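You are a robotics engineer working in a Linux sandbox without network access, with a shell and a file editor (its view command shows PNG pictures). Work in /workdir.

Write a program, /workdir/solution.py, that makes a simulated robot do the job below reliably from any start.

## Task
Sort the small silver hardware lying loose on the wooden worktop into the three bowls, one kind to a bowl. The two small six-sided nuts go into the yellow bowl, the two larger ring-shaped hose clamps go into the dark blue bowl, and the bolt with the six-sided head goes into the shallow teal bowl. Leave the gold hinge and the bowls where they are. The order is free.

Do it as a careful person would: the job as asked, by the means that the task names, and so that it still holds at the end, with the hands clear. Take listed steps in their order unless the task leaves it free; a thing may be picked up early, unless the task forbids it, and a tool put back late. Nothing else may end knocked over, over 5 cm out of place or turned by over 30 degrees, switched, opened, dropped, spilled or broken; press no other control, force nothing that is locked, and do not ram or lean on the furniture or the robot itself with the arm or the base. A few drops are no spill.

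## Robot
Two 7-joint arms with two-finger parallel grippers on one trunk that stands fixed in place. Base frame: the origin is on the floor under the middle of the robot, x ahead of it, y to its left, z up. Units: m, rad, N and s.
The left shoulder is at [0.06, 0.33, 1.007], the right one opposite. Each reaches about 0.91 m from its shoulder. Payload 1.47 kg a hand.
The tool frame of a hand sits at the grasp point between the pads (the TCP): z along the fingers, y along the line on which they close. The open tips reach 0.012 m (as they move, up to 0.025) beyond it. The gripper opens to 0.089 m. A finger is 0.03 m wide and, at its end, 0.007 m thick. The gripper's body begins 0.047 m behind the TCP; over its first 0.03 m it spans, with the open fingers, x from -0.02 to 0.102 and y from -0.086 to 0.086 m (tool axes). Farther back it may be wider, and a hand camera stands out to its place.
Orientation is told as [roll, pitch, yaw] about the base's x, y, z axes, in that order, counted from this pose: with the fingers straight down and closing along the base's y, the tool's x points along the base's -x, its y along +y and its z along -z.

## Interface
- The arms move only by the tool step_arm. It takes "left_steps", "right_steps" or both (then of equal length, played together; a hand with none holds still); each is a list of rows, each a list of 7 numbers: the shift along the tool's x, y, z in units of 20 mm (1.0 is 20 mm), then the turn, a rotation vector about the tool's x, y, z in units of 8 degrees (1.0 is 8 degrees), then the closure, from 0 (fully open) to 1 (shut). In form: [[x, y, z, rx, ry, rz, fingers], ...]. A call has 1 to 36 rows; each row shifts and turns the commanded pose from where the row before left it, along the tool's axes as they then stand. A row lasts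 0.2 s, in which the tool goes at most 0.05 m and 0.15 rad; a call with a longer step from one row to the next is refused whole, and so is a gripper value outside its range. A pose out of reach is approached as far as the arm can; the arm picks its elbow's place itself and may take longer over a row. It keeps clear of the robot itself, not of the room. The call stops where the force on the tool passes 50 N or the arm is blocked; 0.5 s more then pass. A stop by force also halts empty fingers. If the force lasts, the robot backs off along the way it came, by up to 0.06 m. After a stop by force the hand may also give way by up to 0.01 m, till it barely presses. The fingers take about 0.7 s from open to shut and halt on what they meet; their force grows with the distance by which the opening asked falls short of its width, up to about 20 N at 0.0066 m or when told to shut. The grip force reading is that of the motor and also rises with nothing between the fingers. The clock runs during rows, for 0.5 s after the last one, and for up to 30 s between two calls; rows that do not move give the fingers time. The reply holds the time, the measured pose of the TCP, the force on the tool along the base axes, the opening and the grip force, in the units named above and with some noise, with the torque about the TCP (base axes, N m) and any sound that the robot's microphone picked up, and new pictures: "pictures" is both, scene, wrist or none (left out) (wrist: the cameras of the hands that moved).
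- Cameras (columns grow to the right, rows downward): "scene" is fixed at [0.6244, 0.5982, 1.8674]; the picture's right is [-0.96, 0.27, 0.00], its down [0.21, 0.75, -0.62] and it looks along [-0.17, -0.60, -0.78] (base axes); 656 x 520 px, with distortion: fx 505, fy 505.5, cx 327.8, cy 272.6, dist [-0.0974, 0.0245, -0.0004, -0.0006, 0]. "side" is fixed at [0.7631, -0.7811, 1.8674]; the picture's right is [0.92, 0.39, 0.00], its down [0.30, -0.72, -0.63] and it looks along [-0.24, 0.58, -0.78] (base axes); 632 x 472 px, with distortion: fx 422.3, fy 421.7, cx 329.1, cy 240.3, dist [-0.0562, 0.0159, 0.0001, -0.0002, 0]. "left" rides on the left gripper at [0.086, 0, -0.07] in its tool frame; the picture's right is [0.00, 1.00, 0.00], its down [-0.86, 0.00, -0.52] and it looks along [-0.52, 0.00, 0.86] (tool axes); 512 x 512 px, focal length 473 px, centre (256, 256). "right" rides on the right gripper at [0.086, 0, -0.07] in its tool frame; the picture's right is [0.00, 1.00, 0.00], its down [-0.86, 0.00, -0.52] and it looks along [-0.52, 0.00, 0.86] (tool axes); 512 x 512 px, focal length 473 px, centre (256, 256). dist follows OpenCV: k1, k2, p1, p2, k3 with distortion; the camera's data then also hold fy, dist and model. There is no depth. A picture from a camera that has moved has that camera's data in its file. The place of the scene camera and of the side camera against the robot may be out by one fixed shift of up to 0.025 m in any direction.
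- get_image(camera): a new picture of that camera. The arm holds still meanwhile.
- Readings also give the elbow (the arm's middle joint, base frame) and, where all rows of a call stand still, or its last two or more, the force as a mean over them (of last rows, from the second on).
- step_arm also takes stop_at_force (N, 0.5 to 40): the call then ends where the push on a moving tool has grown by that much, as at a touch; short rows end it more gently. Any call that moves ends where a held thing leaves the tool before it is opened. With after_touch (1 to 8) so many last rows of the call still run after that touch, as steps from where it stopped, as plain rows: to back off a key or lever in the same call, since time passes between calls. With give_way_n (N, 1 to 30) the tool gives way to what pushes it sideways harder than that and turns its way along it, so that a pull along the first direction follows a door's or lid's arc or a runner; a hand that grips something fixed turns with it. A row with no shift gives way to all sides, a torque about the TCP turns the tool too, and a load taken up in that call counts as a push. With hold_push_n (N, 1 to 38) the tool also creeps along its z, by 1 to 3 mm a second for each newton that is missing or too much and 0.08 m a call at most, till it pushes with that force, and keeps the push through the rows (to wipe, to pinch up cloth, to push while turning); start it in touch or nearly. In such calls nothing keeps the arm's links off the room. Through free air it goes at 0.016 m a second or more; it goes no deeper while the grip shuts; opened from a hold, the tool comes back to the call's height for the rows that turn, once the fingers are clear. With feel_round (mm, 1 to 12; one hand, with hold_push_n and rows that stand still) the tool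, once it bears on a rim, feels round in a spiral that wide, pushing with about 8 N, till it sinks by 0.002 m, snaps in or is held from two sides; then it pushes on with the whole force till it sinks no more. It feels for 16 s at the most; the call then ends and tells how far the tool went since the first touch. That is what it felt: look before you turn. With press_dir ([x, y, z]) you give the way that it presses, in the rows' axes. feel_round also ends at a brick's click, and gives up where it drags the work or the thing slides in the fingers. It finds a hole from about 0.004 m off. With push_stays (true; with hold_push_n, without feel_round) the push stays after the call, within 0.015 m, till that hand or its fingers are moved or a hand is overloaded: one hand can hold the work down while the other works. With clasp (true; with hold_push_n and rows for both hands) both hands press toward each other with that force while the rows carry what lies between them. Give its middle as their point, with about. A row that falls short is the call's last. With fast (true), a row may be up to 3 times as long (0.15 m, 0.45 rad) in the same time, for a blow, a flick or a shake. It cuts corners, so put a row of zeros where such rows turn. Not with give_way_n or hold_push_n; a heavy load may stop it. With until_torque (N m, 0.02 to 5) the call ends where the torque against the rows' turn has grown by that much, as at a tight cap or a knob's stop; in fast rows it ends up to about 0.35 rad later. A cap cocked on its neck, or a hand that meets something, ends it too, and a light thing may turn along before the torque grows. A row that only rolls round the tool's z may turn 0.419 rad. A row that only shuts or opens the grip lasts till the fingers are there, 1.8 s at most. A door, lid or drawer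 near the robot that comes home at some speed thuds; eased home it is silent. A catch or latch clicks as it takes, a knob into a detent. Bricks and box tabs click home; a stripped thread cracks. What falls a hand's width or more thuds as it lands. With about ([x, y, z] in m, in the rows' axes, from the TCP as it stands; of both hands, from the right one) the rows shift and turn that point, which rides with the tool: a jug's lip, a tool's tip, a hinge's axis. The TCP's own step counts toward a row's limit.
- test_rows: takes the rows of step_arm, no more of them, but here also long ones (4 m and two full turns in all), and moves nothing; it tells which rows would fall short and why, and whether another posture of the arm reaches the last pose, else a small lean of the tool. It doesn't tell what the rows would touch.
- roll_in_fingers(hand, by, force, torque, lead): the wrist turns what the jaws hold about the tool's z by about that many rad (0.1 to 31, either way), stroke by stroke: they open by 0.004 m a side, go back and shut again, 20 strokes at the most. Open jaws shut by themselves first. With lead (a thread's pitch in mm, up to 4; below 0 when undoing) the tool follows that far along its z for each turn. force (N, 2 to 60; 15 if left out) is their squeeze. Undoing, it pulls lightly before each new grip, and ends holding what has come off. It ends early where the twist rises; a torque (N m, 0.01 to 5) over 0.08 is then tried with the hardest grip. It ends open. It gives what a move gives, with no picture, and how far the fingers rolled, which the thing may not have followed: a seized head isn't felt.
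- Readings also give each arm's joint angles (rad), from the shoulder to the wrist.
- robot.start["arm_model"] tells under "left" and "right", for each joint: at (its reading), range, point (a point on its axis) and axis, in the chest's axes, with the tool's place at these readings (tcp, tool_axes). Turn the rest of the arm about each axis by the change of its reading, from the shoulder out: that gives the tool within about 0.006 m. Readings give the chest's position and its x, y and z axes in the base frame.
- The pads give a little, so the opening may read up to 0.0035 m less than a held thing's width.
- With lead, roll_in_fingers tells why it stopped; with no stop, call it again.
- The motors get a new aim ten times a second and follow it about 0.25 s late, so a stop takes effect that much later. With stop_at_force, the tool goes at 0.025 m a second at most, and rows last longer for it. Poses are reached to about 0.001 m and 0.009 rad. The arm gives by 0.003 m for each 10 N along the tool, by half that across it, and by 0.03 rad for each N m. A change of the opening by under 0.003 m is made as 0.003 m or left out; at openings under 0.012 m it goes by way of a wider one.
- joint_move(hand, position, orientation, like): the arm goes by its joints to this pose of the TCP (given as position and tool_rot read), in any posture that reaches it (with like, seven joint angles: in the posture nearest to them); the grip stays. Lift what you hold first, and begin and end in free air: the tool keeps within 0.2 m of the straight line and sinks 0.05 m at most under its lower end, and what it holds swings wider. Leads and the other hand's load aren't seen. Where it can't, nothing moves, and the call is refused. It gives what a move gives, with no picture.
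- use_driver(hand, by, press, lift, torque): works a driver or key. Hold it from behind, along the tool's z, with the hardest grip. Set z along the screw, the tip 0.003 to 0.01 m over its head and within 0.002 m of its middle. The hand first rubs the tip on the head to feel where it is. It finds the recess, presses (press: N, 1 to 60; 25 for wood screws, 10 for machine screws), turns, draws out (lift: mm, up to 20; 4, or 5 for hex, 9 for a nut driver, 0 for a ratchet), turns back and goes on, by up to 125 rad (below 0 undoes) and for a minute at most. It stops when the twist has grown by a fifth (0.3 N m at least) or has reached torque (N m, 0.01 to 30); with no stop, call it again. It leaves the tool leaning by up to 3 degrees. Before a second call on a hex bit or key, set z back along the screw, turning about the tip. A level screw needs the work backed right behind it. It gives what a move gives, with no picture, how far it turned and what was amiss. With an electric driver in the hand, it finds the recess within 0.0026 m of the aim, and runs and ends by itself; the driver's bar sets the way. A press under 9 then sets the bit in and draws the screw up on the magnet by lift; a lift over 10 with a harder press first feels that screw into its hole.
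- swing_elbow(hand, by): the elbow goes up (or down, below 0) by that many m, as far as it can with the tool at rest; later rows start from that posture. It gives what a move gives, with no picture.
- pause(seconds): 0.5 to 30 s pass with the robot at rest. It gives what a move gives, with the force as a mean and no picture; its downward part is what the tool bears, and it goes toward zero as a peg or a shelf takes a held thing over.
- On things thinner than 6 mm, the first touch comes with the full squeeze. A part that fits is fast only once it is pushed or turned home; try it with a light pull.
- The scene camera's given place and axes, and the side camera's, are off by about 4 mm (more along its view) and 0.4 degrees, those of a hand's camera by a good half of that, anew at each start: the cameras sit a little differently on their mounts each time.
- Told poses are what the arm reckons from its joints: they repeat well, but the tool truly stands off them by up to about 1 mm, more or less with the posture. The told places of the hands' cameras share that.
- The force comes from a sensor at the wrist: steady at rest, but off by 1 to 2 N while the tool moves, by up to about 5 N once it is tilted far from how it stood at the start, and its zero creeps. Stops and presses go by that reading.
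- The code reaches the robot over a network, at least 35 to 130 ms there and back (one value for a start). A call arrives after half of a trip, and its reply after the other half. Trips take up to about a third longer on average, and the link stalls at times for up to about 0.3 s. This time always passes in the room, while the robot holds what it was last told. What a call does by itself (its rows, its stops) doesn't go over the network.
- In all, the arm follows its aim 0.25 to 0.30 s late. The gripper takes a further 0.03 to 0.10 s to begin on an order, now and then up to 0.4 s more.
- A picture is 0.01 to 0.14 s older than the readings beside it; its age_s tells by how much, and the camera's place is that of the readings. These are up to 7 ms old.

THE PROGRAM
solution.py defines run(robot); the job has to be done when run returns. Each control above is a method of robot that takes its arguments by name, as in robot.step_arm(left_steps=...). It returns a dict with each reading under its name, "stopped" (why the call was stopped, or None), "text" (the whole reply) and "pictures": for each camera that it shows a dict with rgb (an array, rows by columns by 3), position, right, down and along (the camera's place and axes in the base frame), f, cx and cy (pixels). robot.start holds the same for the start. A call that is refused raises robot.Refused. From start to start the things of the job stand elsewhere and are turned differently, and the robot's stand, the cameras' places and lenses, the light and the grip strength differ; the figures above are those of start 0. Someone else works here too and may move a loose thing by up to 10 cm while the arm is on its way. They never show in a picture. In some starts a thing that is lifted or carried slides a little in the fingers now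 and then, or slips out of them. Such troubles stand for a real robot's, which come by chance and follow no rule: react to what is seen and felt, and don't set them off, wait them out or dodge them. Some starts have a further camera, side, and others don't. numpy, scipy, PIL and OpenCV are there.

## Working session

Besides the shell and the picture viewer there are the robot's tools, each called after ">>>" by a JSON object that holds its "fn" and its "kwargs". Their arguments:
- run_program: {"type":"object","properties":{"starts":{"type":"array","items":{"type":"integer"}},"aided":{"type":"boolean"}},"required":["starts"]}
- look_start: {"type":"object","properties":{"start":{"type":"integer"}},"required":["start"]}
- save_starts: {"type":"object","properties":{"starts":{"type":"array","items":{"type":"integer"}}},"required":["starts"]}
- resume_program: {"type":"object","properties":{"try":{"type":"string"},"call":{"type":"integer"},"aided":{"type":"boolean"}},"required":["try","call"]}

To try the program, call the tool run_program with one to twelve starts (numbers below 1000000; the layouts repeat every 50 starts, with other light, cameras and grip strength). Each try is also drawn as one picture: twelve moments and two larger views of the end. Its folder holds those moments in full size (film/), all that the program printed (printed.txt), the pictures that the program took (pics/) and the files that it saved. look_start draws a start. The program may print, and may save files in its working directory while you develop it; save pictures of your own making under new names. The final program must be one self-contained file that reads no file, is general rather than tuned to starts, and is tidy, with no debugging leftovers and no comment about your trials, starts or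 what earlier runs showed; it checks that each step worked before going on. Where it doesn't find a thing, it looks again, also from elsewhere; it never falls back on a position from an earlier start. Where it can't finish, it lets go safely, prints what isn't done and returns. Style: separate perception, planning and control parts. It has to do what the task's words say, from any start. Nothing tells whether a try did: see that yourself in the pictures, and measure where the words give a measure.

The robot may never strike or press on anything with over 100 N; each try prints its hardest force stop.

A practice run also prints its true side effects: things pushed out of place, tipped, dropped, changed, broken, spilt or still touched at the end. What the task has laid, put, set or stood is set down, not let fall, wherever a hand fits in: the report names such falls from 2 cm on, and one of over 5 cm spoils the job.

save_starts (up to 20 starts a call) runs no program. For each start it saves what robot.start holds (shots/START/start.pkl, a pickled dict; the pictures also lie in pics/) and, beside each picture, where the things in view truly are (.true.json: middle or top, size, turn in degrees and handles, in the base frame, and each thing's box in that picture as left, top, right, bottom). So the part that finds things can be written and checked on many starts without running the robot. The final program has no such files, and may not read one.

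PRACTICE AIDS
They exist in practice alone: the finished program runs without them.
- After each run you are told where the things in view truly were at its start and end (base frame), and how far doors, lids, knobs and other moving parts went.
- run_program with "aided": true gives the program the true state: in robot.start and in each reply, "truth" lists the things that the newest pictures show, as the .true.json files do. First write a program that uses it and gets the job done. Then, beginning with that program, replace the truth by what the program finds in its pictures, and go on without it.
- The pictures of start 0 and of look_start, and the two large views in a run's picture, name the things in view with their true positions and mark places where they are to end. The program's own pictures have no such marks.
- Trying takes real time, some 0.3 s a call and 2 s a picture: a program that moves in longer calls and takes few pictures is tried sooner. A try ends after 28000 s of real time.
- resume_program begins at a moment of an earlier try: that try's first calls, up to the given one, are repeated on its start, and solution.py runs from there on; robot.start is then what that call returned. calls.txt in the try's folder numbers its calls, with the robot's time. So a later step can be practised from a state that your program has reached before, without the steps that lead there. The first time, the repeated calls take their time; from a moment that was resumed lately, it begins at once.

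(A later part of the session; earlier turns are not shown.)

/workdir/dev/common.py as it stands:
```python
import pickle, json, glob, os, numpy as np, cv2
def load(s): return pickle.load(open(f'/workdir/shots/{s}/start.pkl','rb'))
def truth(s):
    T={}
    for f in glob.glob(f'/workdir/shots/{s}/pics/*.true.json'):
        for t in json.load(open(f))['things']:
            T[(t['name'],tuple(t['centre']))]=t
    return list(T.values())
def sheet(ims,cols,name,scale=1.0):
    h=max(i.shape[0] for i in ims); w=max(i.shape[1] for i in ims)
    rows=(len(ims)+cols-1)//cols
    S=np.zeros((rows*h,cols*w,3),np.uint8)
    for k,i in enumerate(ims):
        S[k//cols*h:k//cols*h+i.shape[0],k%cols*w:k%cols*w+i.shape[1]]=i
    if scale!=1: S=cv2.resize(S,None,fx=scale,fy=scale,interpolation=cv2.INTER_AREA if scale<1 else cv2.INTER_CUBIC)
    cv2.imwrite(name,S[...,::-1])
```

View /workdir/dev/sc0.png

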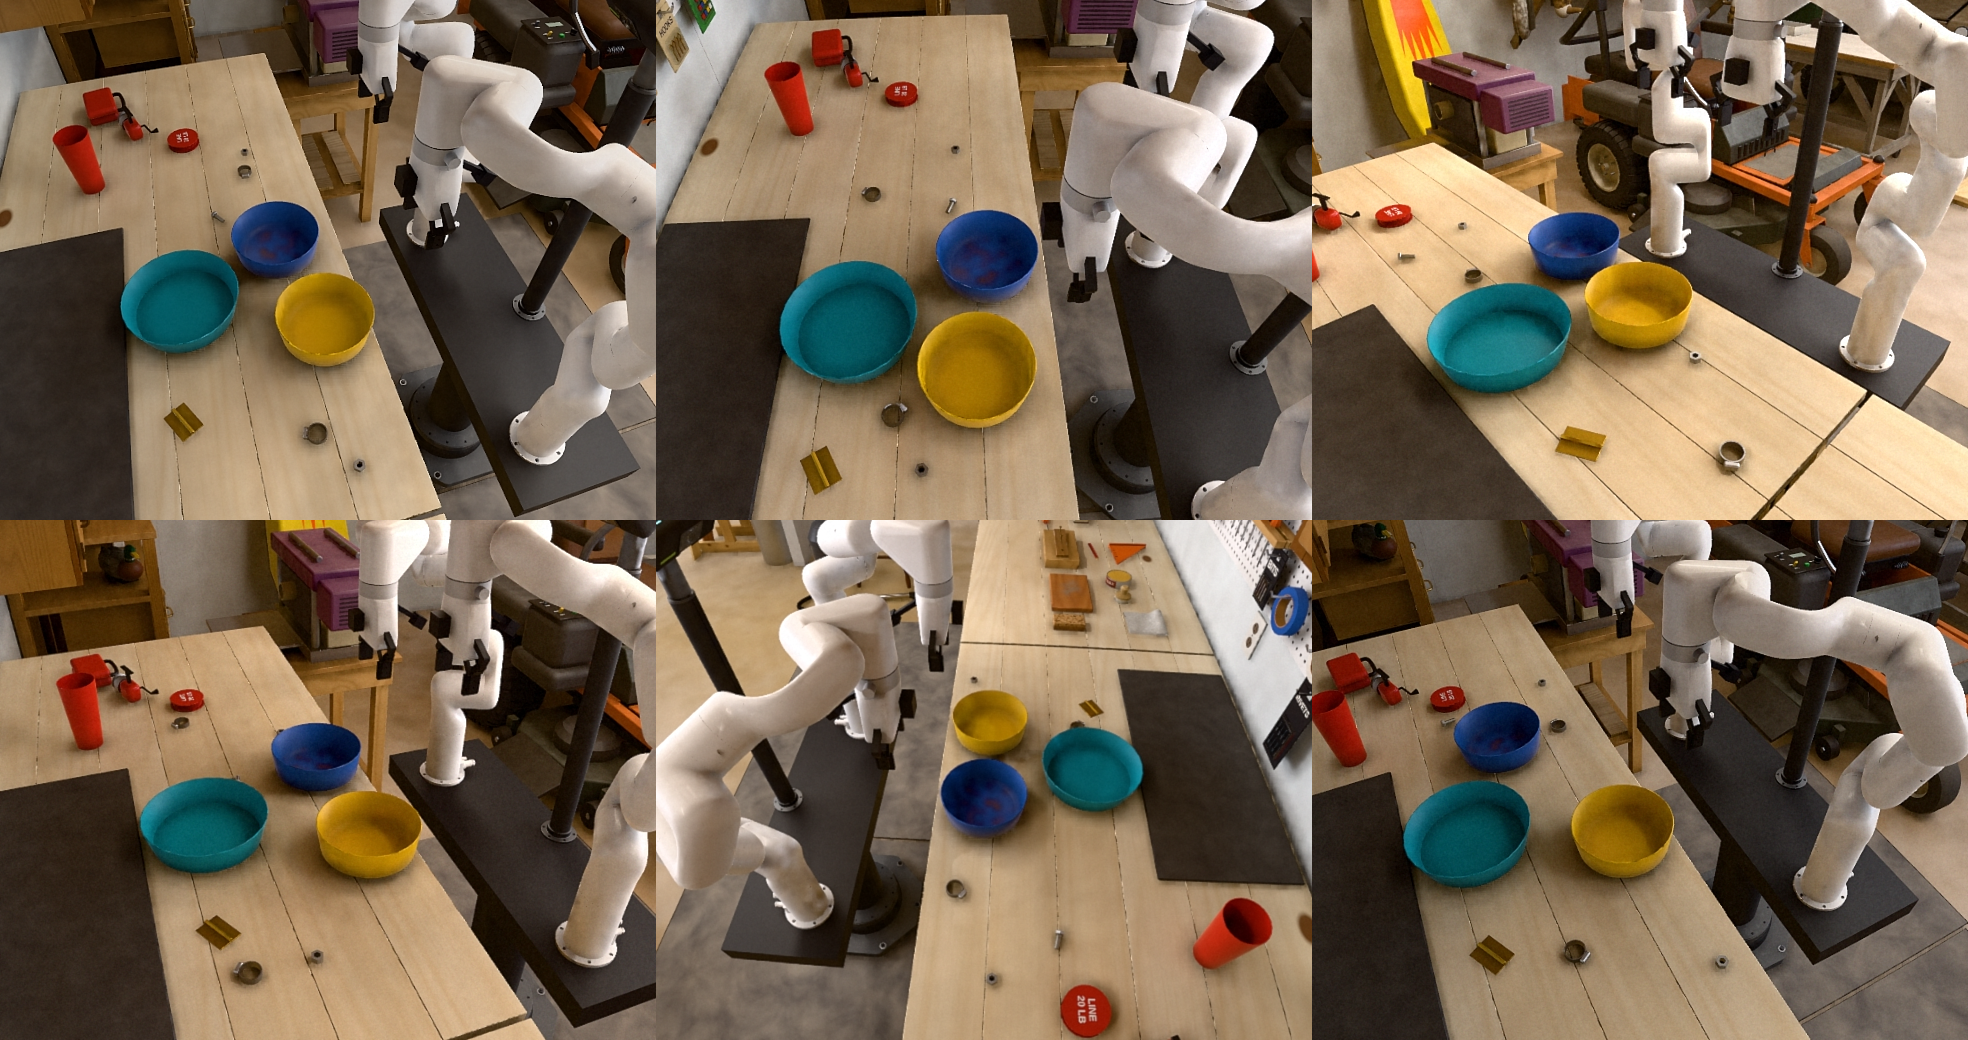

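View /workdir/dev/sc6.png

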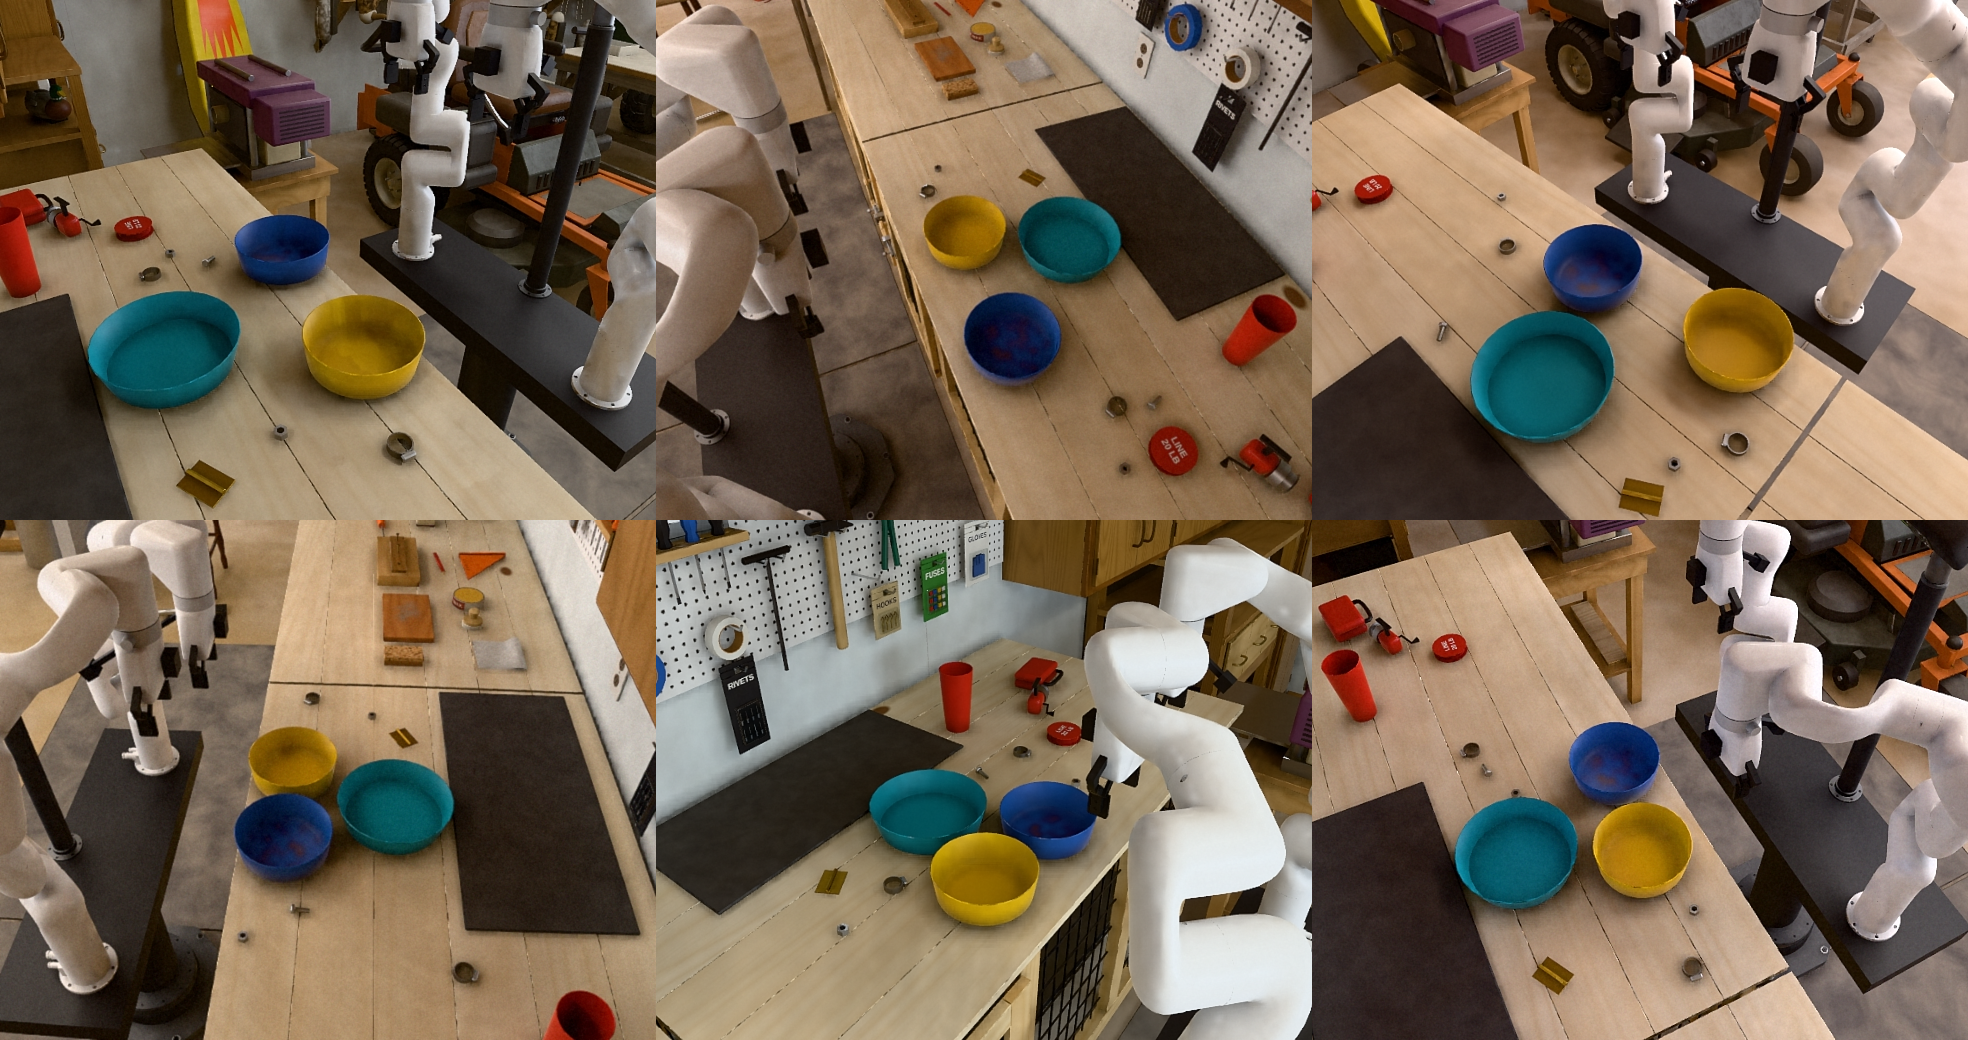

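View /workdir/dev/sc12.png

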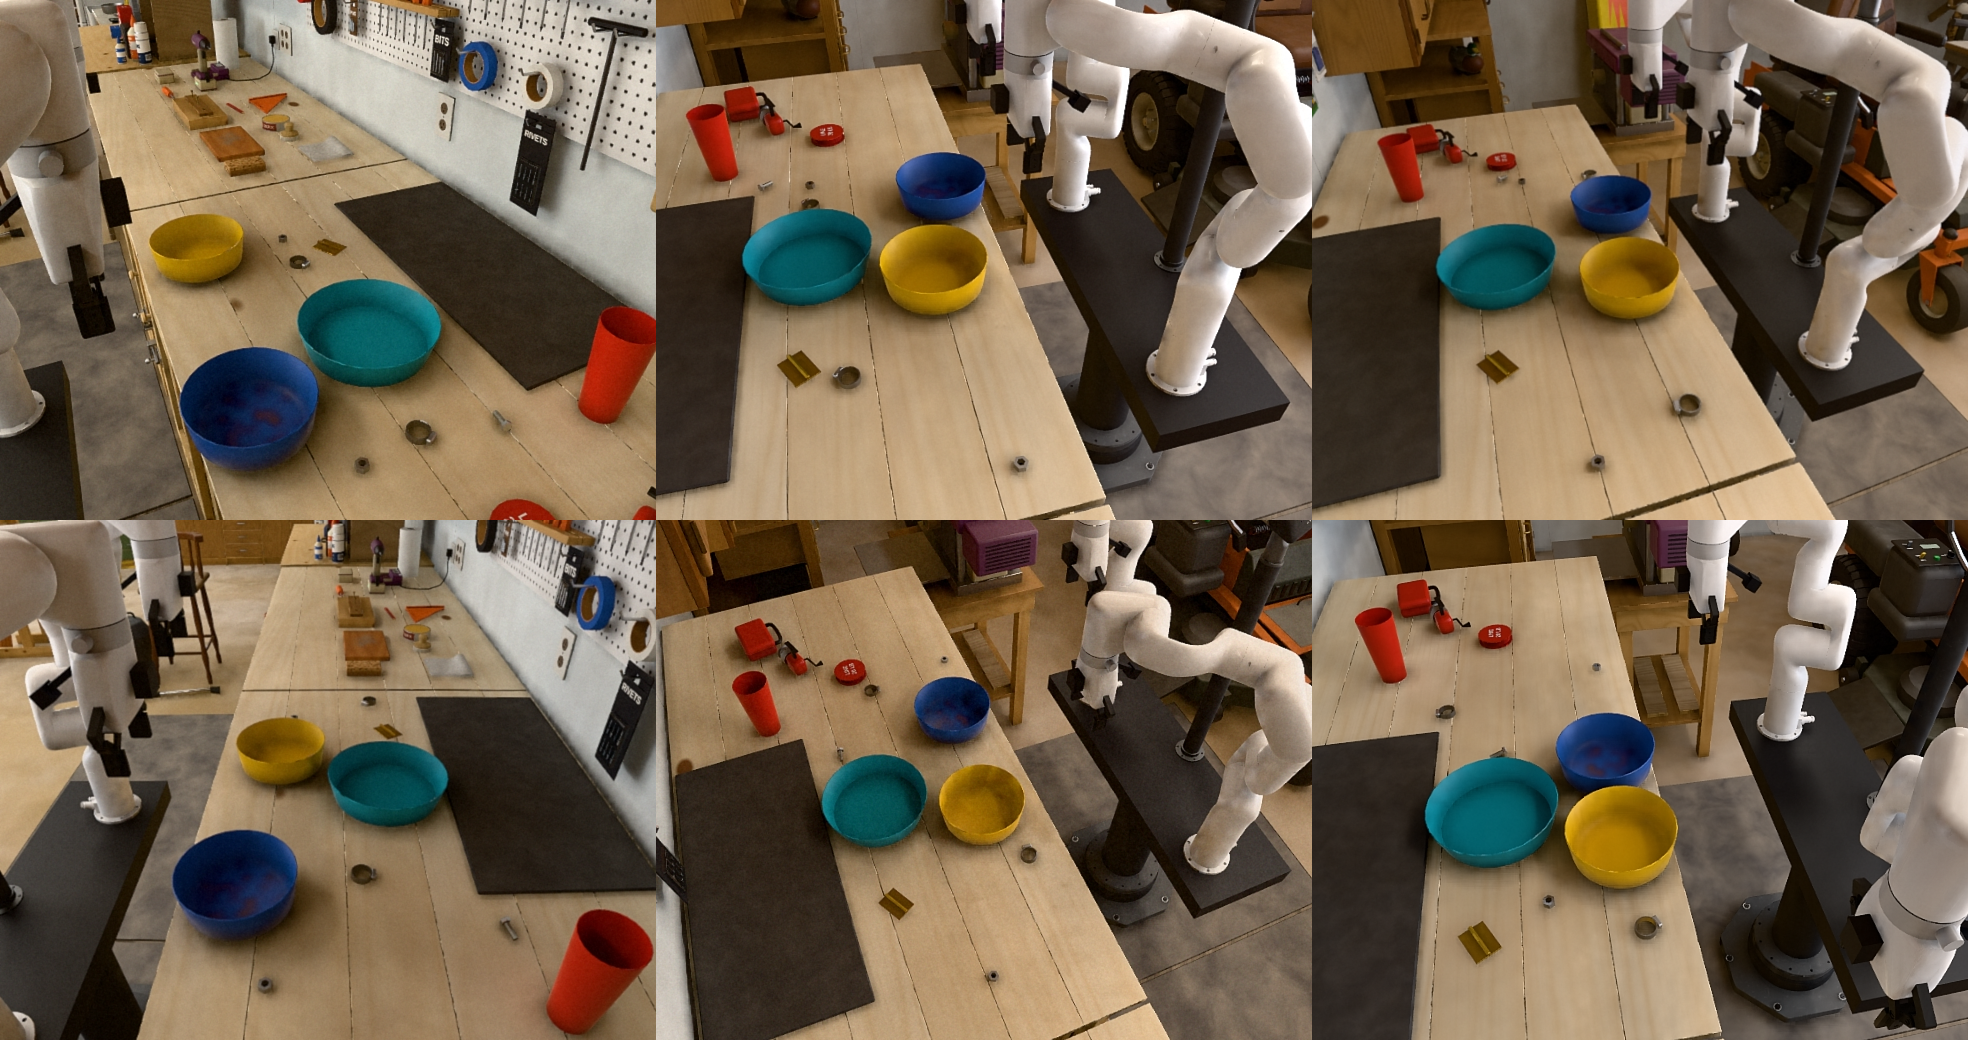

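```bash
cd /workdir/dev; python3 -c "
from common import *
def crop(s,c,x0,y0,x1,y1,k=4): return cv2.resize(load(s)['pictures'][c]['rgb'][y0:y1,x0:x1],None,fx=k,fy=k,interpolation=cv2.INTER_CUBIC)
sheet([crop(6,'scene',370,0,570,170,3),crop(12,'scene',0,100,200,350,3),crop(15,'scene',0,20,230,270,3),crop(17,'scene',500,340,656,520,3),crop(8,'scene',290,0,520,150,3),crop(13,'scene',280,0,480,190,3)],3,'grip.png')
L=np.array([.06,.33]);R=np.array([.06,-.33])
for s in range(20):
    o=[]
    for t in sorted(truth(s),key=lambda t:(t['name'],t['centre'][1])):
        c=np.array(t['centre'][:2]); o.append('%s %.2f/%.2f'%(t['name'].split()[1],np.linalg.norm(c-L),np.linalg.norm(c-R)))
    print(s,' | '.join(o))
"
```

```text
0 bowl 0.71/0.49 | bowl 0.51/0.56 | bolt 0.90/0.59 | nut 1.04/0.55 | nut 0.44/0.79 | clamp 0.97/0.53 | clamp 0.50/0.77 | pan 0.82/0.74
1 bowl 0.64/0.48 | bowl 0.52/0.64 | bolt 0.82/0.52 | nut 0.97/0.53 | nut 0.57/0.82 | clamp 0.98/0.70 | clamp 0.63/0.79 | pan 0.77/0.77
2 bowl 0.69/0.44 | bowl 0.55/0.60 | bolt 1.08/0.72 | nut 1.01/0.57 | nut 0.49/0.70 | clamp 0.90/0.63 | clamp 0.59/0.91 | pan 0.81/0.75
3 bowl 0.66/0.45 | bowl 0.47/0.60 | bolt 0.81/0.63 | nut 0.82/0.45 | nut 0.59/0.89 | clamp 1.06/0.70 | clamp 0.70/0.96 | pan 0.79/0.76
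4 bowl 0.64/0.48 | bowl 0.49/0.63 | bolt 0.99/0.62 | nut 0.99/0.52 | nut 0.38/0.77 | clamp 0.79/0.39 | clamp 0.71/0.84 | pan 0.78/0.77
5 bowl 0.80/0.58 | bowl 0.46/0.64 | bolt 0.99/0.67 | nut 0.88/0.42 | nut 0.40/0.88 | clamp 0.72/0.42 | clamp 0.60/0.89 | pan 0.77/0.78
6 bowl 0.71/0.52 | bowl 0.55/0.72 | bolt 0.87/0.64 | nut 0.97/0.70 | nut 0.71/0.90 | clamp 0.98/0.77 | clamp 0.57/0.88 | pan 0.87/0.86
7 bowl 0.74/0.58 | bowl 0.60/0.74 | bolt 1.06/0.78 | nut 1.04/0.67 | nut 0.60/0.97 | clamp 0.99/0.70 | clamp 0.54/0.87 | pan 0.85/0.88
8 bowl 0.61/0.54 | bowl 0.42/0.72 | bolt 0.93/0.78 | nut 0.87/0.45 | nut 0.66/0.92 | clamp 0.81/0.54 | clamp 0.56/0.89 | pan 0.76/0.80
9 bowl 0.63/0.46 | bowl 0.49/0.59 | bolt 0.77/0.46 | nut 0.77/0.36 | nut 0.60/0.88 | clamp 1.07/0.78 | clamp 0.44/0.83 | pan 0.74/0.72
10 bowl 0.65/0.52 | bowl 0.52/0.64 | bolt 0.90/0.72 | nut 0.83/0.52 | nut 0.62/0.90 | clamp 0.97/0.69 | clamp 0.64/0.81 | pan 0.78/0.77
11 bowl 0.66/0.46 | bowl 0.54/0.61 | bolt 0.94/0.69 | nut 0.85/0.66 | nut 0.45/0.69 | clamp 1.00/0.71 | clamp 0.49/0.81 | pan 0.80/0.75
12 bowl 0.57/0.48 | bowl 0.45/0.87 | bolt 0.93/0.76 | nut 0.75/0.53 | nut 0.65/1.00 | clamp 0.81/0.64 | clamp 0.64/0.91 | pan 0.72/0.74
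13 bowl 0.61/0.45 | bowl 0.50/0.68 | bolt 1.01/0.81 | nut 0.91/0.70 | nut 0.48/0.99 | clamp 0.86/0.72 | clamp 0.65/0.94 | pan 0.76/0.79
14 bowl 0.58/0.47 | bowl 0.47/0.70 | bolt 0.97/0.66 | nut 0.91/0.60 | nut 0.65/1.08 | clamp 0.78/0.41 | clamp 0.48/0.95 | pan 0.75/0.80
15 bowl 0.65/0.46 | bowl 0.48/0.74 | bolt 1.03/0.87 | nut 0.81/0.49 | nut 0.50/0.93 | clamp 0.77/0.68 | clamp 0.73/1.12 | pan 0.73/0.84
16 bowl 0.76/0.55 | bowl 0.61/0.72 | bolt 1.00/0.86 | nut 0.91/0.49 | nut 0.71/1.07 | clamp 1.02/0.71 | clamp 0.52/0.77 | pan 0.87/0.86
17 bowl 0.63/0.59 | bowl 0.54/0.73 | bolt 0.87/0.77 | nut 0.89/0.50 | nut 0.66/0.89 | clamp 1.06/0.87 | clamp 0.50/0.84 | pan 0.79/0.85
18 bowl 0.63/0.46 | bowl 0.49/0.59 | bolt 1.00/0.60 | nut 0.90/0.46 | nut 0.45/0.70 | clamp 0.88/0.53 | clamp 0.43/0.79 | pan 0.74/0.72
19 bowl 0.56/0.56 | bowl 0.48/0.74 | bolt 0.71/0.56 | nut 0.71/0.46 | nut 0.41/0.86 | clamp 0.94/0.64 | clamp 0.68/0.94 | pan 0.73/0.84
```

View /workdir/dev/grip.png

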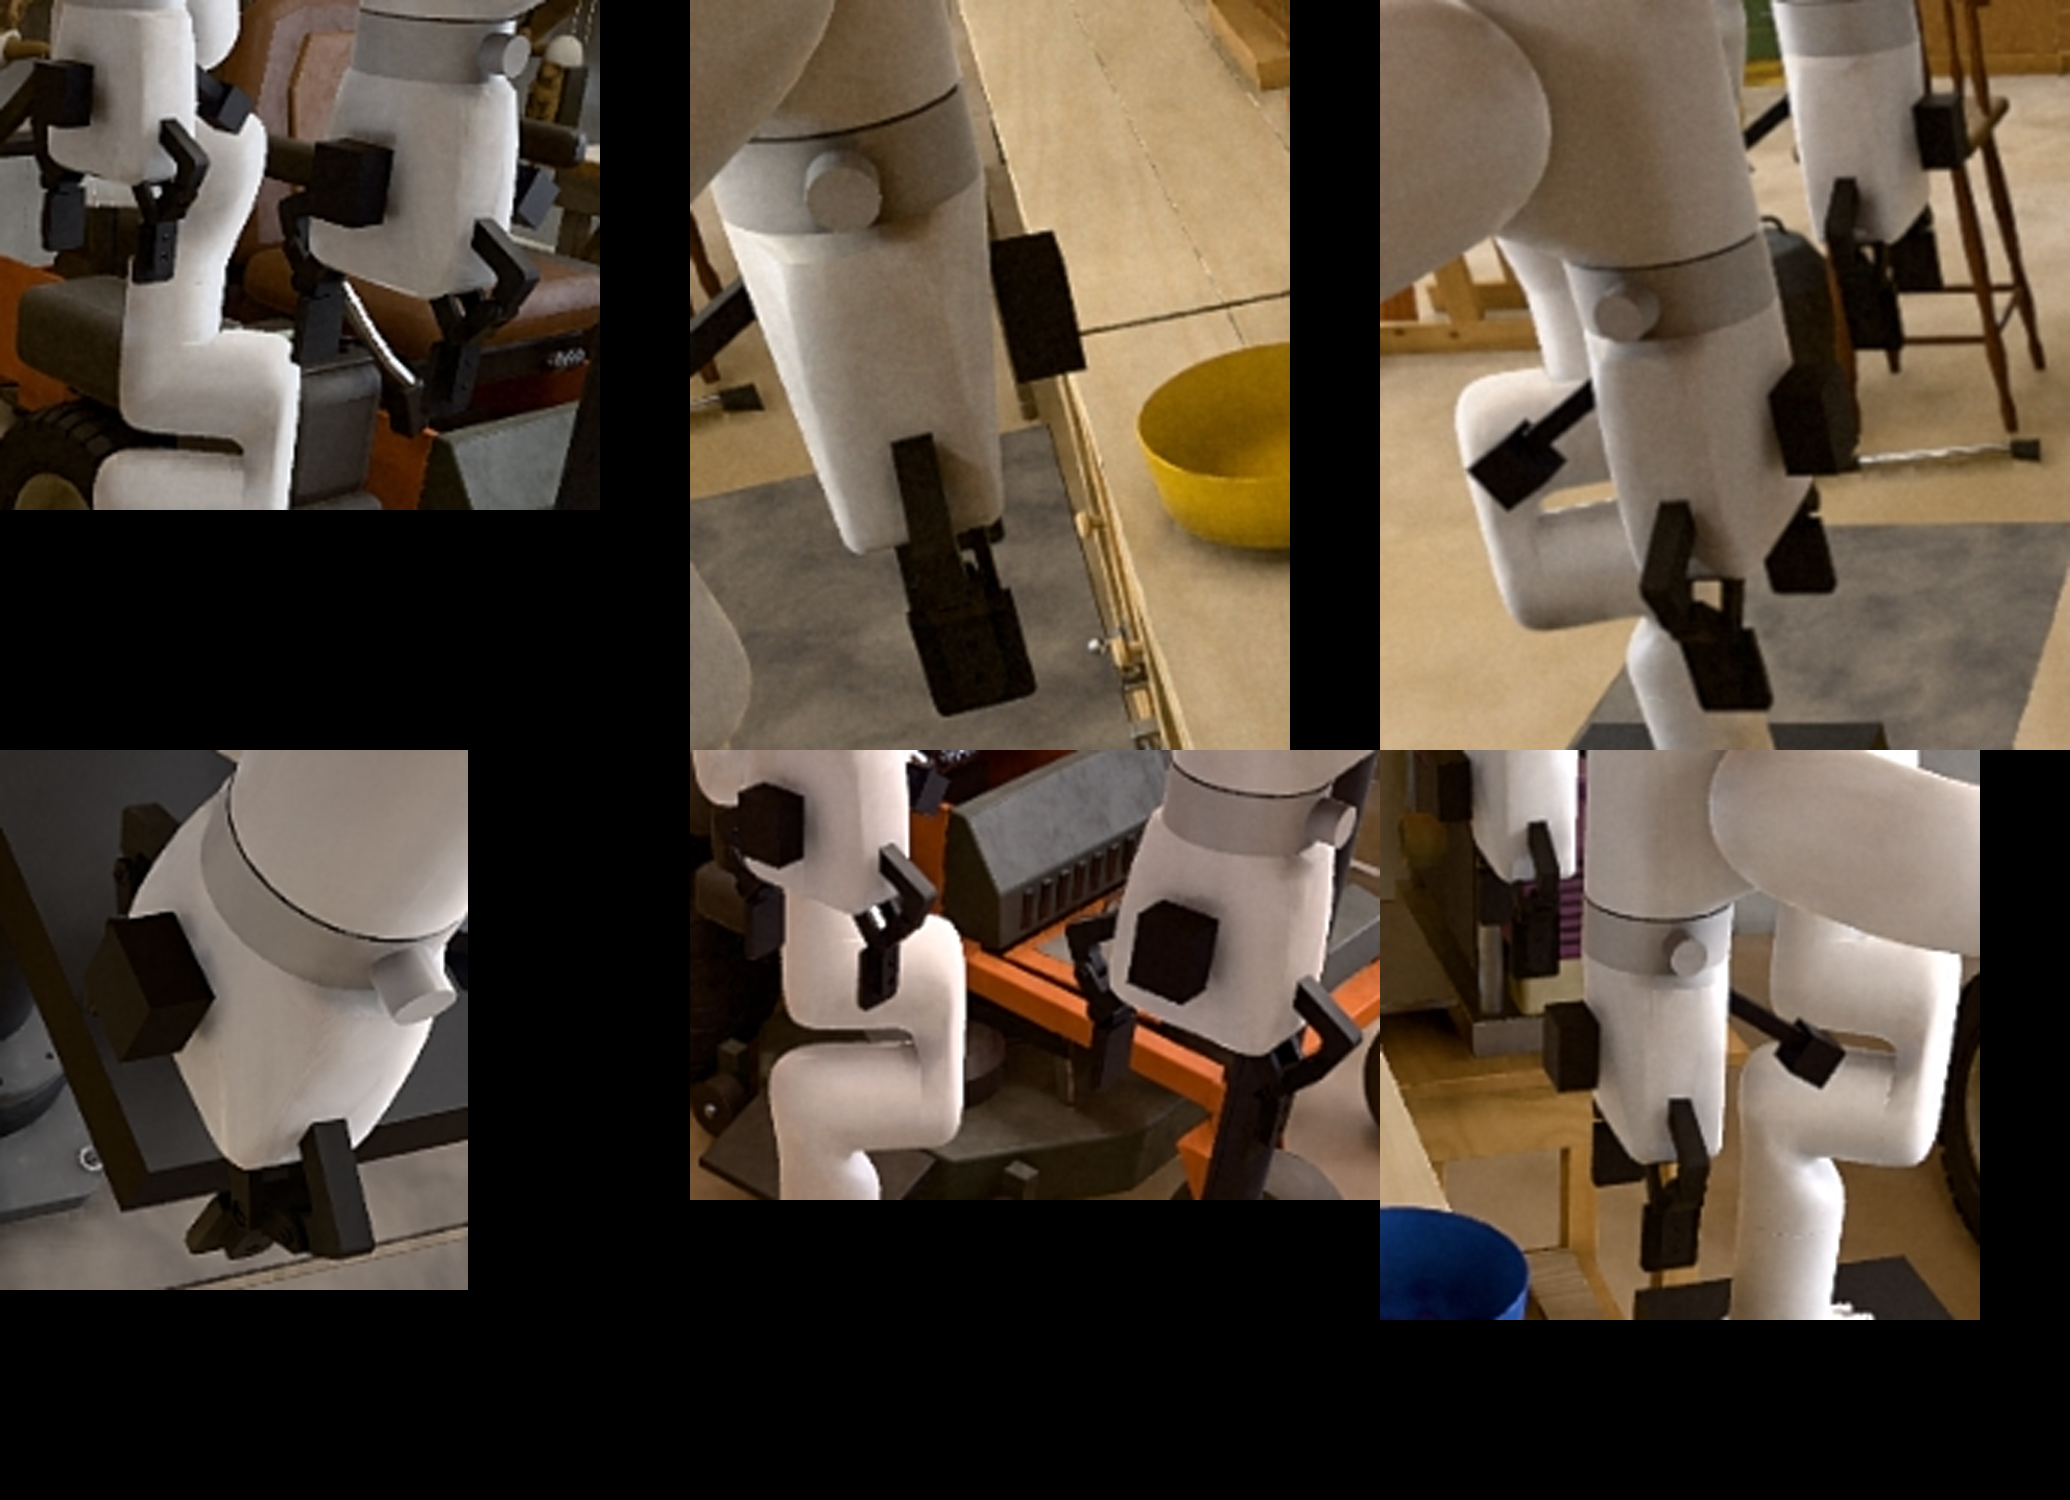

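```bash
cd /workdir/dev; cat > lib0.py <<'E'
import numpy as np, cv2, pickle, time
from scipy.spatial.transform import Rotation as Rot
DOWN=np.diag([1.,-1.,-1.]); R0=np.diag([-1.,1.,-1.])
SH={'left':np.array([.06,.33,1.007]),'right':np.array([.06,-.33,1.007])}
def orient(lean,spin):
    return Rot.from_rotvec([lean[1],-lean[0],0]).as_matrix()@Rot.from_rotvec([0,0,spin]).as_matrix()@DOWN
def split(R):
    z=R[:,2]; h=np.hypot(z[0],z[1]); lean=z[:2]/max(h,1e-9)*np.arctan2(h,-z[2])
    x=(orient(lean,0)@DOWN).T@R[:,0]
    return lean,np.arctan2(x[1],x[0])
def wrap(a): return (a+np.pi)%(2*np.pi)-np.pi
def azim(h,p): return np.arctan2(p[1]-SH[h][1],p[0]-SH[h][0])
class Bot:
    def __init__(s,robot):
        s.r=robot; s.last=dict(robot.start); s.grip={'left':0.,'right':0.}; s.log=[]
    def up(s,o):
        s.last.update(o); return o
    def pose(s,h):
        return np.array(s.last[h+'_position']),Rot.from_euler('xyz',s.last[h+'_tool_rot']).as_matrix()@R0
    def rows(s,h,p1,R1,step=.04,g=None):
        p0,Ra=s.pose(h); l0,s0=split(Ra); l1,s1=split(R1)
        j7=s.last[h+'_joint angles'][6]*(1 if h=='left' else -1)
        a0=azim(h,p0); a1=azim(h,p1)
        s0=a0+j7+wrap(s0-a0-j7); s1=a1+wrap(s1-a1)
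        n=int(max(1,np.ceil(np.linalg.norm(p1-p0)/step),np.ceil((abs(s1-s0)+np.linalg.norm(l1-l0))/.14)))
        out=[];p,R=p0,Ra
        for k in range(1,n+1):
            t=k/n; pn=p0+(p1-p0)*t; Rn=orient(l0+(l1-l0)*t,s0+(s1-s0)*t)
            out.append([*(R.T@(pn-p)/.02),*(Rot.from_matrix(R.T@Rn).as_rotvec()/np.radians(8)),s.grip[h] if g is None else g]); p,R=pn,Rn
        return [[float(v) for v in r] for r in out]
    def move(s,h,p,R,step=.04,g=None,**kw):
        if g is not None: s.grip[h]=g
        rows=s.rows(h,np.array(p,float),R,step)
        for i in range(0,len(rows),36):
            o=s.up(s.r.step_arm(**{h+'_steps':rows[i:i+36]},**kw))
            if o['stopped']: break
        pp,RR=s.pose(h)
        print(h,'t',o['time_s'],'n',len(rows),'err',np.round(pp-p,4),round(Rot.from_matrix(RR.T@R).magnitude(),3),'q',o[h+'_joint angles'],'el',o[h+'_elbow'],'F',o[h+'_force'],'w',o[h+'_width'],o['stopped'])
        return o
    def shot(s,cam,tag):
        o=s.up(s.r.get_image(camera=cam))
        s.log.append(dict(tag=tag,cam=cam,pic=o['pictures'][cam],truth=o.get('truth'),state={k:v for k,v in s.last.items() if k.startswith(('left_','right_'))}))
        return o
CAM=np.array([.086,0,-.07]); ALONG=np.array([-.5165,0,.8563])
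def leaning(h,p,tilt,rel=0.):
    a=azim(h,p); return orient(tilt*np.array([np.cos(a),np.sin(a)]),a+rel)
E
cat > ex1.py <<'E'
def run(robot):
    b=Bot(robot)
    things={}
    for t in robot.start['truth']: things[(t['name'],tuple(t['centre']))]=t
    print(robot.start['truth'][:1])
    for h,sg in (('left',1),('right',-1)):
        p=np.array([.42,sg*.45,1.27]); b.move(h,p,leaning(h,p,.3))
    for h,sg in (('left',1),('right',-1)):
        for x,y,tilt in ((.52,.5,.54),(.72,.48,.72),(.70,.16,.72),(.52,.16,.54)):
            c=np.array([x,sg*y,1.38]); R=orient([tilt,0],0)
            b.move(h,c-R@CAM,R); o=b.shot(h,'survey')
            for t in o['truth']: things[(t['name'],tuple(t['centre']))]=t
        for t in list(things.values()):
            c=np.array(t['centre'])
            if t['name'][0]=='h' and (c[1]>0)==(sg>0):
                d=np.linalg.norm((c-SH[h])[:2]); tilt=float(np.clip((d-.62)*3.6,0,.9))
                R=leaning(h,c,tilt)
                p=c-R[:,2]*.16
                b.move(h,[p[0],p[1],max(p[2],1.16)],R); b.shot(h,'near')
                p=c-R[:,2]*.1; p[2]=max(p[2],1.06)
                b.move(h,p,R); b.shot(h,'close')
                b.move(h,[p[0]-.05,p[1],1.18],R)
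        p=np.array([.42,sg*.5,1.27]); b.move(h,p,leaning(h,p,.3))
    o=b.shot('scene','end'); print(o['text'])
    pickle.dump(dict(log=b.log,things=list(things.values())),open('log.pkl','wb'))
E
cat lib0.py ex1.py > ../solution.py
```

```text
(no output)
```

>>> {"fn": "run_program", "kwargs": {"starts": [0], "aided": true}}

```text
start 0: the program ran to its end; ended at 64 s after 46 calls; force stops 0; side effects: none; picture: runs/002_start0/film.png
truly, at the start (base frame, m): hex nut middle [0.495, 0.334, 0.945], turned -128.0 degrees; dog bowl middle [0.479, 0.041, 0.975], turned 158.0 degrees; hex nut middle [0.544, -0.592, 0.945], turned 82.0 degrees; hose clamp middle [0.556, 0.256, 0.946], turned -18.0 degrees; dog bowl middle [0.53, -0.202, 0.975], turned -90.0 degrees; hose clamp middle [0.558, -0.505, 0.946], turned 87.0 degrees; hex bolt middle [0.652, -0.347, 0.949], turned 129.0 degrees; water pan middle [0.76, -0.092, 0.968], turned -90.0 degrees
truly, at the end (base frame, m): hex nut middle [0.495, 0.334, 0.945], turned -128.0 degrees; dog bowl middle [0.479, 0.041, 0.975], turned 158.0 degrees; hex nut middle [0.544, -0.592, 0.945], turned 82.0 degrees; hose clamp middle [0.556, 0.256, 0.946], turned -18.0 degrees; dog bowl middle [0.53, -0.202, 0.975], turned -90.0 degrees; hose clamp middle [0.558, -0.505, 0.946], turned 87.0 degrees; hex bolt middle [0.652, -0.347, 0.949], turned 129.0 degrees; water pan middle [0.76, -0.092, 0.968], turned -90.0 degrees
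rr [ 0.      0.0011 -0.0007] 0.008 q [0.227, -0.393, -0.445, 1.58, -0.225, 1.62, 0.18] el [-0.0011, 0.367, 1.296] F [0.5, -0.2, -0.1] w 0.0888 None
right t 36.5 n 5 err [-0.0002 -0.0007 -0.    ] 0.004 q [0.361, -0.431, -0.593, 1.676, -0.108, 1.297, -0.251] el [-0.007, -0.387, 1.291] F [0.3, 0.3, 0.0] w 0.0888 None
right t 39.1 n 6 err [-0.0009 -0.0014  0.0017] 0.006 q [0.29, 0.283, -0.757, 1.182, 0.496, 1.087, -0.459] el [0.184, -0.3311, 1.2779] F [-0.1, -0.2, 0.3] w 0.0888 None
right t 42.4 n 9 err [ 0.0007 -0.0002 -0.0003] 0.002 q [0.869, 0.202, -0.641, 1.272, -0.079, 1.011, 0.3] el [0.1491, -0.2741, 1.2859] F [-0.1, 0.0, 0.0] w 0.0888 None
right t 44.3 n 6 err [-0.0001  0.0001 -0.0003] 0.011 q [1.093, -0.374, -0.408, 1.669, -0.48, 1.377, 0.66] el [0.05, -0.395, 1.297] F [-0.2, 0.4, 0.1] w 0.0888 None
right t 47.5 n 12 err [-0.0017 -0.0001  0.0003] 0.009 q [0.127, 0.571, -1.141, 0.962, 0.538, 1.88, -0.271] el [0.2409, -0.3549, 1.242] F [-0.3, 0.2, 0.4] w 0.0888 None
right t 48.8 n 3 err [-0.0011 -0.0016  0.0007] 0.004 q [0.407, 0.525, -1.248, 1.431, 0.492, 1.531, -0.321] el [0.228, -0.3121, 1.2521] F [-0.3, -0.1, 0.5] w 0.0888 None
right t 50.3 n 4 err [ 0.0011  0.0005 -0.0011] 0.007 q [0.33, 0.408, -1.258, 1.161, 0.405, 1.826, -0.295] el [0.2, -0.3349, 1.2699] F [-0.1, -0.2, -0.2] w 0.0888 None
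right t 52.3 n 3 err [-0.0019 -0.0005  0.0003] 0.006 q [0.456, 0.464, -1.206, 1.14, 0.438, 1.803, -0.265] el [0.214, -0.3092, 1.2608] F [-0.1, 0.1, 0.1] w 0.0888 None
right t 54.4 n 3 err [ 0.0012  0.0017 -0.0004] 0.008 q [0.689, 0.417, -1.286, 1.553, 0.405, 1.471, -0.281] el [0.1939, -0.2849, 1.2689] F [0.1, -0.2, 0.1] w 0.0888 None
right t 56.0 n 4 err [ 0.0001 -0.0007  0.0006] 0.007 q [0.717, 0.295, -1.374, 1.295, 0.298, 1.778, -0.241] el [0.1651, -0.307, 1.2841] F [-0.2, -0.2, 0.2] w 0.0888 None
right t 59.0 n 6 err [-0.0019  0.0003 -0.0031] 0.008 q [0.049, 0.773, -0.367, 0.349, 0.281, 2.033, -0.065] el [0.2999, -0.337, 1.1831] F [-0.1, -0.2, 0.1] w 0.0888 None
right t 60.3 n 3 err [0.0003 0.0011 0.0024] 0.012 q [0.223, 0.466, -0.372, 1.171, 0.166, 1.545, -0.094] el [0.2351, -0.3099, 1.2471] F [0.0, -0.2, 0.4] w 0.0888 None
right t 61.8 n 4 err [ 0.0007  0.0009 -0.0011] 0.008 q [0.201, 0.401, -0.37, 0.911, 0.14, 1.854, -0.072] el [0.2199, -0.317, 1.258] F [0.6, -0.2, -0.2] w 0.0888 None
right t 63.8 n 7 err [-0.0008  0.0009 -0.0001] 0.005 q [0.171, -0.389, -0.405, 1.587, -0.208, 1.613, 0.171] el [-0.002, -0.362, 1.2961] F [0.1, -0.1, 0.3] w 0.0888 None
taken
```

```bash
cd /workdir; ls runs/002_start0 runs/002_start0/pics | head -70; head -20 runs/002_start0/printed.txt; cd dev; python3 -c "
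from common import *
L=pickle.load(open('../runs/002_start0/log.pkl','rb'))['log']
sheet([e['pic']['rgb'] for e in L if e['tag']=='survey'],4,'a.png')
sheet([e['pic']['rgb'] for e in L if e['tag']=='close'],3,'b.png')
"
```

```text
runs/002_start0:
calls.txt
film
film.png
log.pkl
pics
printed.txt
solution.py

runs/002_start0/pics:
000_left.json
000_left.png
000_right.json
000_right.png
000_scene.json
000_scene.png
000_side.json
000_side.png
006_left.json
006_left.png
008_left.json
008_left.png
011_left.json
011_left.png
013_left.json
013_left.png
016_left.json
016_left.png
018_left.json
018_left.png
022_left.json
022_left.png
024_left.json
024_left.png
029_right.json
029_right.png
031_right.json
031_right.png
034_right.json
034_right.png
036_right.json
036_right.png
039_right.json
039_right.png
041_right.json
041_right.png
044_right.json
044_right.png
047_right.json
047_right.png
050_right.json
050_right.png
053_right.json
053_right.png
056_scene.json
056_scene.png
[{'name': 'hex nut', 'centre': [0.495, 0.334, 0.945], 'size': [0.019, 0.022, 0.011], 'yaw': -128.0, 'tilt': 0, 'foot_top_z': [0.94, 0.951]}]
left t 6.1 n 27 err [-0.0003  0.0006  0.0003] 0.002 q [-0.141, -0.396, -0.115, 1.628, -0.065, 1.611, 0.052] el [-0.0051, 0.327, 1.2971] F [0.0, -0.2, 0.2] w 0.0888 None
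right t 12.1 n 27 err [ 0.     -0.0002  0.    ] 0.003 q [0.264, -0.436, -0.363, 1.623, -0.22, 1.634, 0.183] el [-0.012, -0.369, 1.2933] F [-0.2, 0.1, 0.2] w 0.0888 None
left t 13.7 n 5 err [ 0.0001  0.0005 -0.0005] 0.008 q [-0.072, -0.347, -0.312, 1.674, 0.093, 1.299, -0.387] el [0.0061, 0.342, 1.3] F [0.2, -0.3, 0.4] w 0.0888 None
left t 15.7 n 6 err [ 0.0002 -0.0005  0.0001] 0.005 q [-0.044, 0.227, -0.304, 1.204, 0.323, 1.038, -0.384] el [0.1741, 0.351, 1.281] F [0.6, -0.9, 0.1] w 0.0888 None
left t 19.0 n 9 err [0.0003 0.0001 0.0007] 0.002 q [0.4, 0.169, -0.077, 1.265, -0.237, 1.028, 0.379] el [0.155, 0.2939, 1.287] F [0.0, -0.5, 0.6] w 0.0888 None
left t 21.5 n 5 err [ 0.0006  0.0001 -0.0007] 0.006 q [0.517, -0.321, -0.005, 1.669, -0.265, 1.325, 0.518] el [0.0231, 0.351, 1.3021] F [0.2, -0.3, 0.4] w 0.0888 None
left t 24.2 n 6 err [ 0.0003 -0.0015  0.001 ] 0.008 q [0.374, -0.103, -0.351, 1.588, -0.033, 1.651, 0.024] el [0.0842, 0.34, 1.3041] F [0.2, 0.0, -0.2] w 0.0888 None
left t 25.5 n 3 err [-0.0008  0.0004  0.0004] 0.004 q [0.358, -0.162, -0.339, 1.937, -0.052, 1.358, 0.045] el [0.0679, 0.346, 1.3041] F [-0.3, 0.0, 0.4] w 0.0888 None
left t 27.1 n 4 err [-0.0002 -0.0003 -0.0003] 0.011 q [0.354, -0.267, -0.286, 1.691, -0.08, 1.696, 0.077] el [0.038, 0.354, 1.3029] F [0.3, 0.0, 0.0] w 0.0888 None
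left t 29.3 n 4 err [ 0.0001  0.0009 -0.0002] 0.004 q [0.375, 0.155, -0.265, 1.3, 0.04, 1.696, -0.03] el [0.1541, 0.3081, 1.289] F [0.3, -0.1, -0.1] w 0.0888 None
left t 31.4 n 3 err [ 0.0001 -0.0014 -0.0011] 0.006 q [0.384, 0.084, -0.246, 1.679, 0.019, 1.386, -0.014] el [0.1351, 0.314, 1.2951] F [0.1, 0.0, -0.3] w 0.0888 None
left t 32.9 n 4 err [-0.0003  0.0008 -0.0004] 0.007 q [0.389, -0.019, -0.222, 1.447, -0.003, 1.712, 0.024] el [0.1069, 0.3233, 1.301] F [0.3, 0.0, -0.4] w 0.0888 None
left t 34.9 n 7 err [ 0.      0.0011 -0.0007] 0.008 q [0.227, -0.393, -0.445, 1.58, -0.225, 1.62, 0.18] el [-0.0011, 0.367, 1.296] F [0.5, -0.2, -0.1] w 0.0888 None
right t 36.5 n 5 err [-0.0002 -0.0007 -0.    ] 0.004 q [0.361, -0.431, -0.593, 1.676, -0.108, 1.297, -0.251] el [-0.007, -0.387, 1.291] F [0.3, 0.3, 0.0] w 0.0888 None
right t 39.1 n 6 err [-0.0009 -0.0014  0.0017] 0.006 q [0.29, 0.283, -0.757, 1.182, 0.496, 1.087, -0.459] el [0.184, -0.3311, 1.2779] F [-0.1, -0.2, 0.3] w 0.0888 None
right t 42.4 n 9 err [ 0.0007 -0.0002 -0.0003] 0.002 q [0.869, 0.202, -0.641, 1.272, -0.079, 1.011, 0.3] el [0.1491, -0.2741, 1.2859] F [-0.1, 0.0, 0.0] w 0.0888 None
right t 44.3 n 6 err [-0.0001  0.0001 -0.0003] 0.011 q [1.093, -0.374, -0.408, 1.669, -0.48, 1.377, 0.66] el [0.05, -0.395, 1.297] F [-0.2, 0.4, 0.1] w 0.0888 None
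right t 47.5 n 12 err [-0.0017 -0.0001  0.0003] 0.009 q [0.127, 0.571, -1.141, 0.962, 0.538, 1.88, -0.271] el [0.2409, -0.3549, 1.242] F [-0.3, 0.2, 0.4] w 0.0888 None
right t 48.8 n 3 err [-0.0011 -0.0016  0.0007] 0.004 q [0.407, 0.525, -1.248, 1.431, 0.492, 1.531, -0.321] el [0.228, -0.3121, 1.2521] F [-0.3, -0.1, 0.5] w 0.0888 None
```

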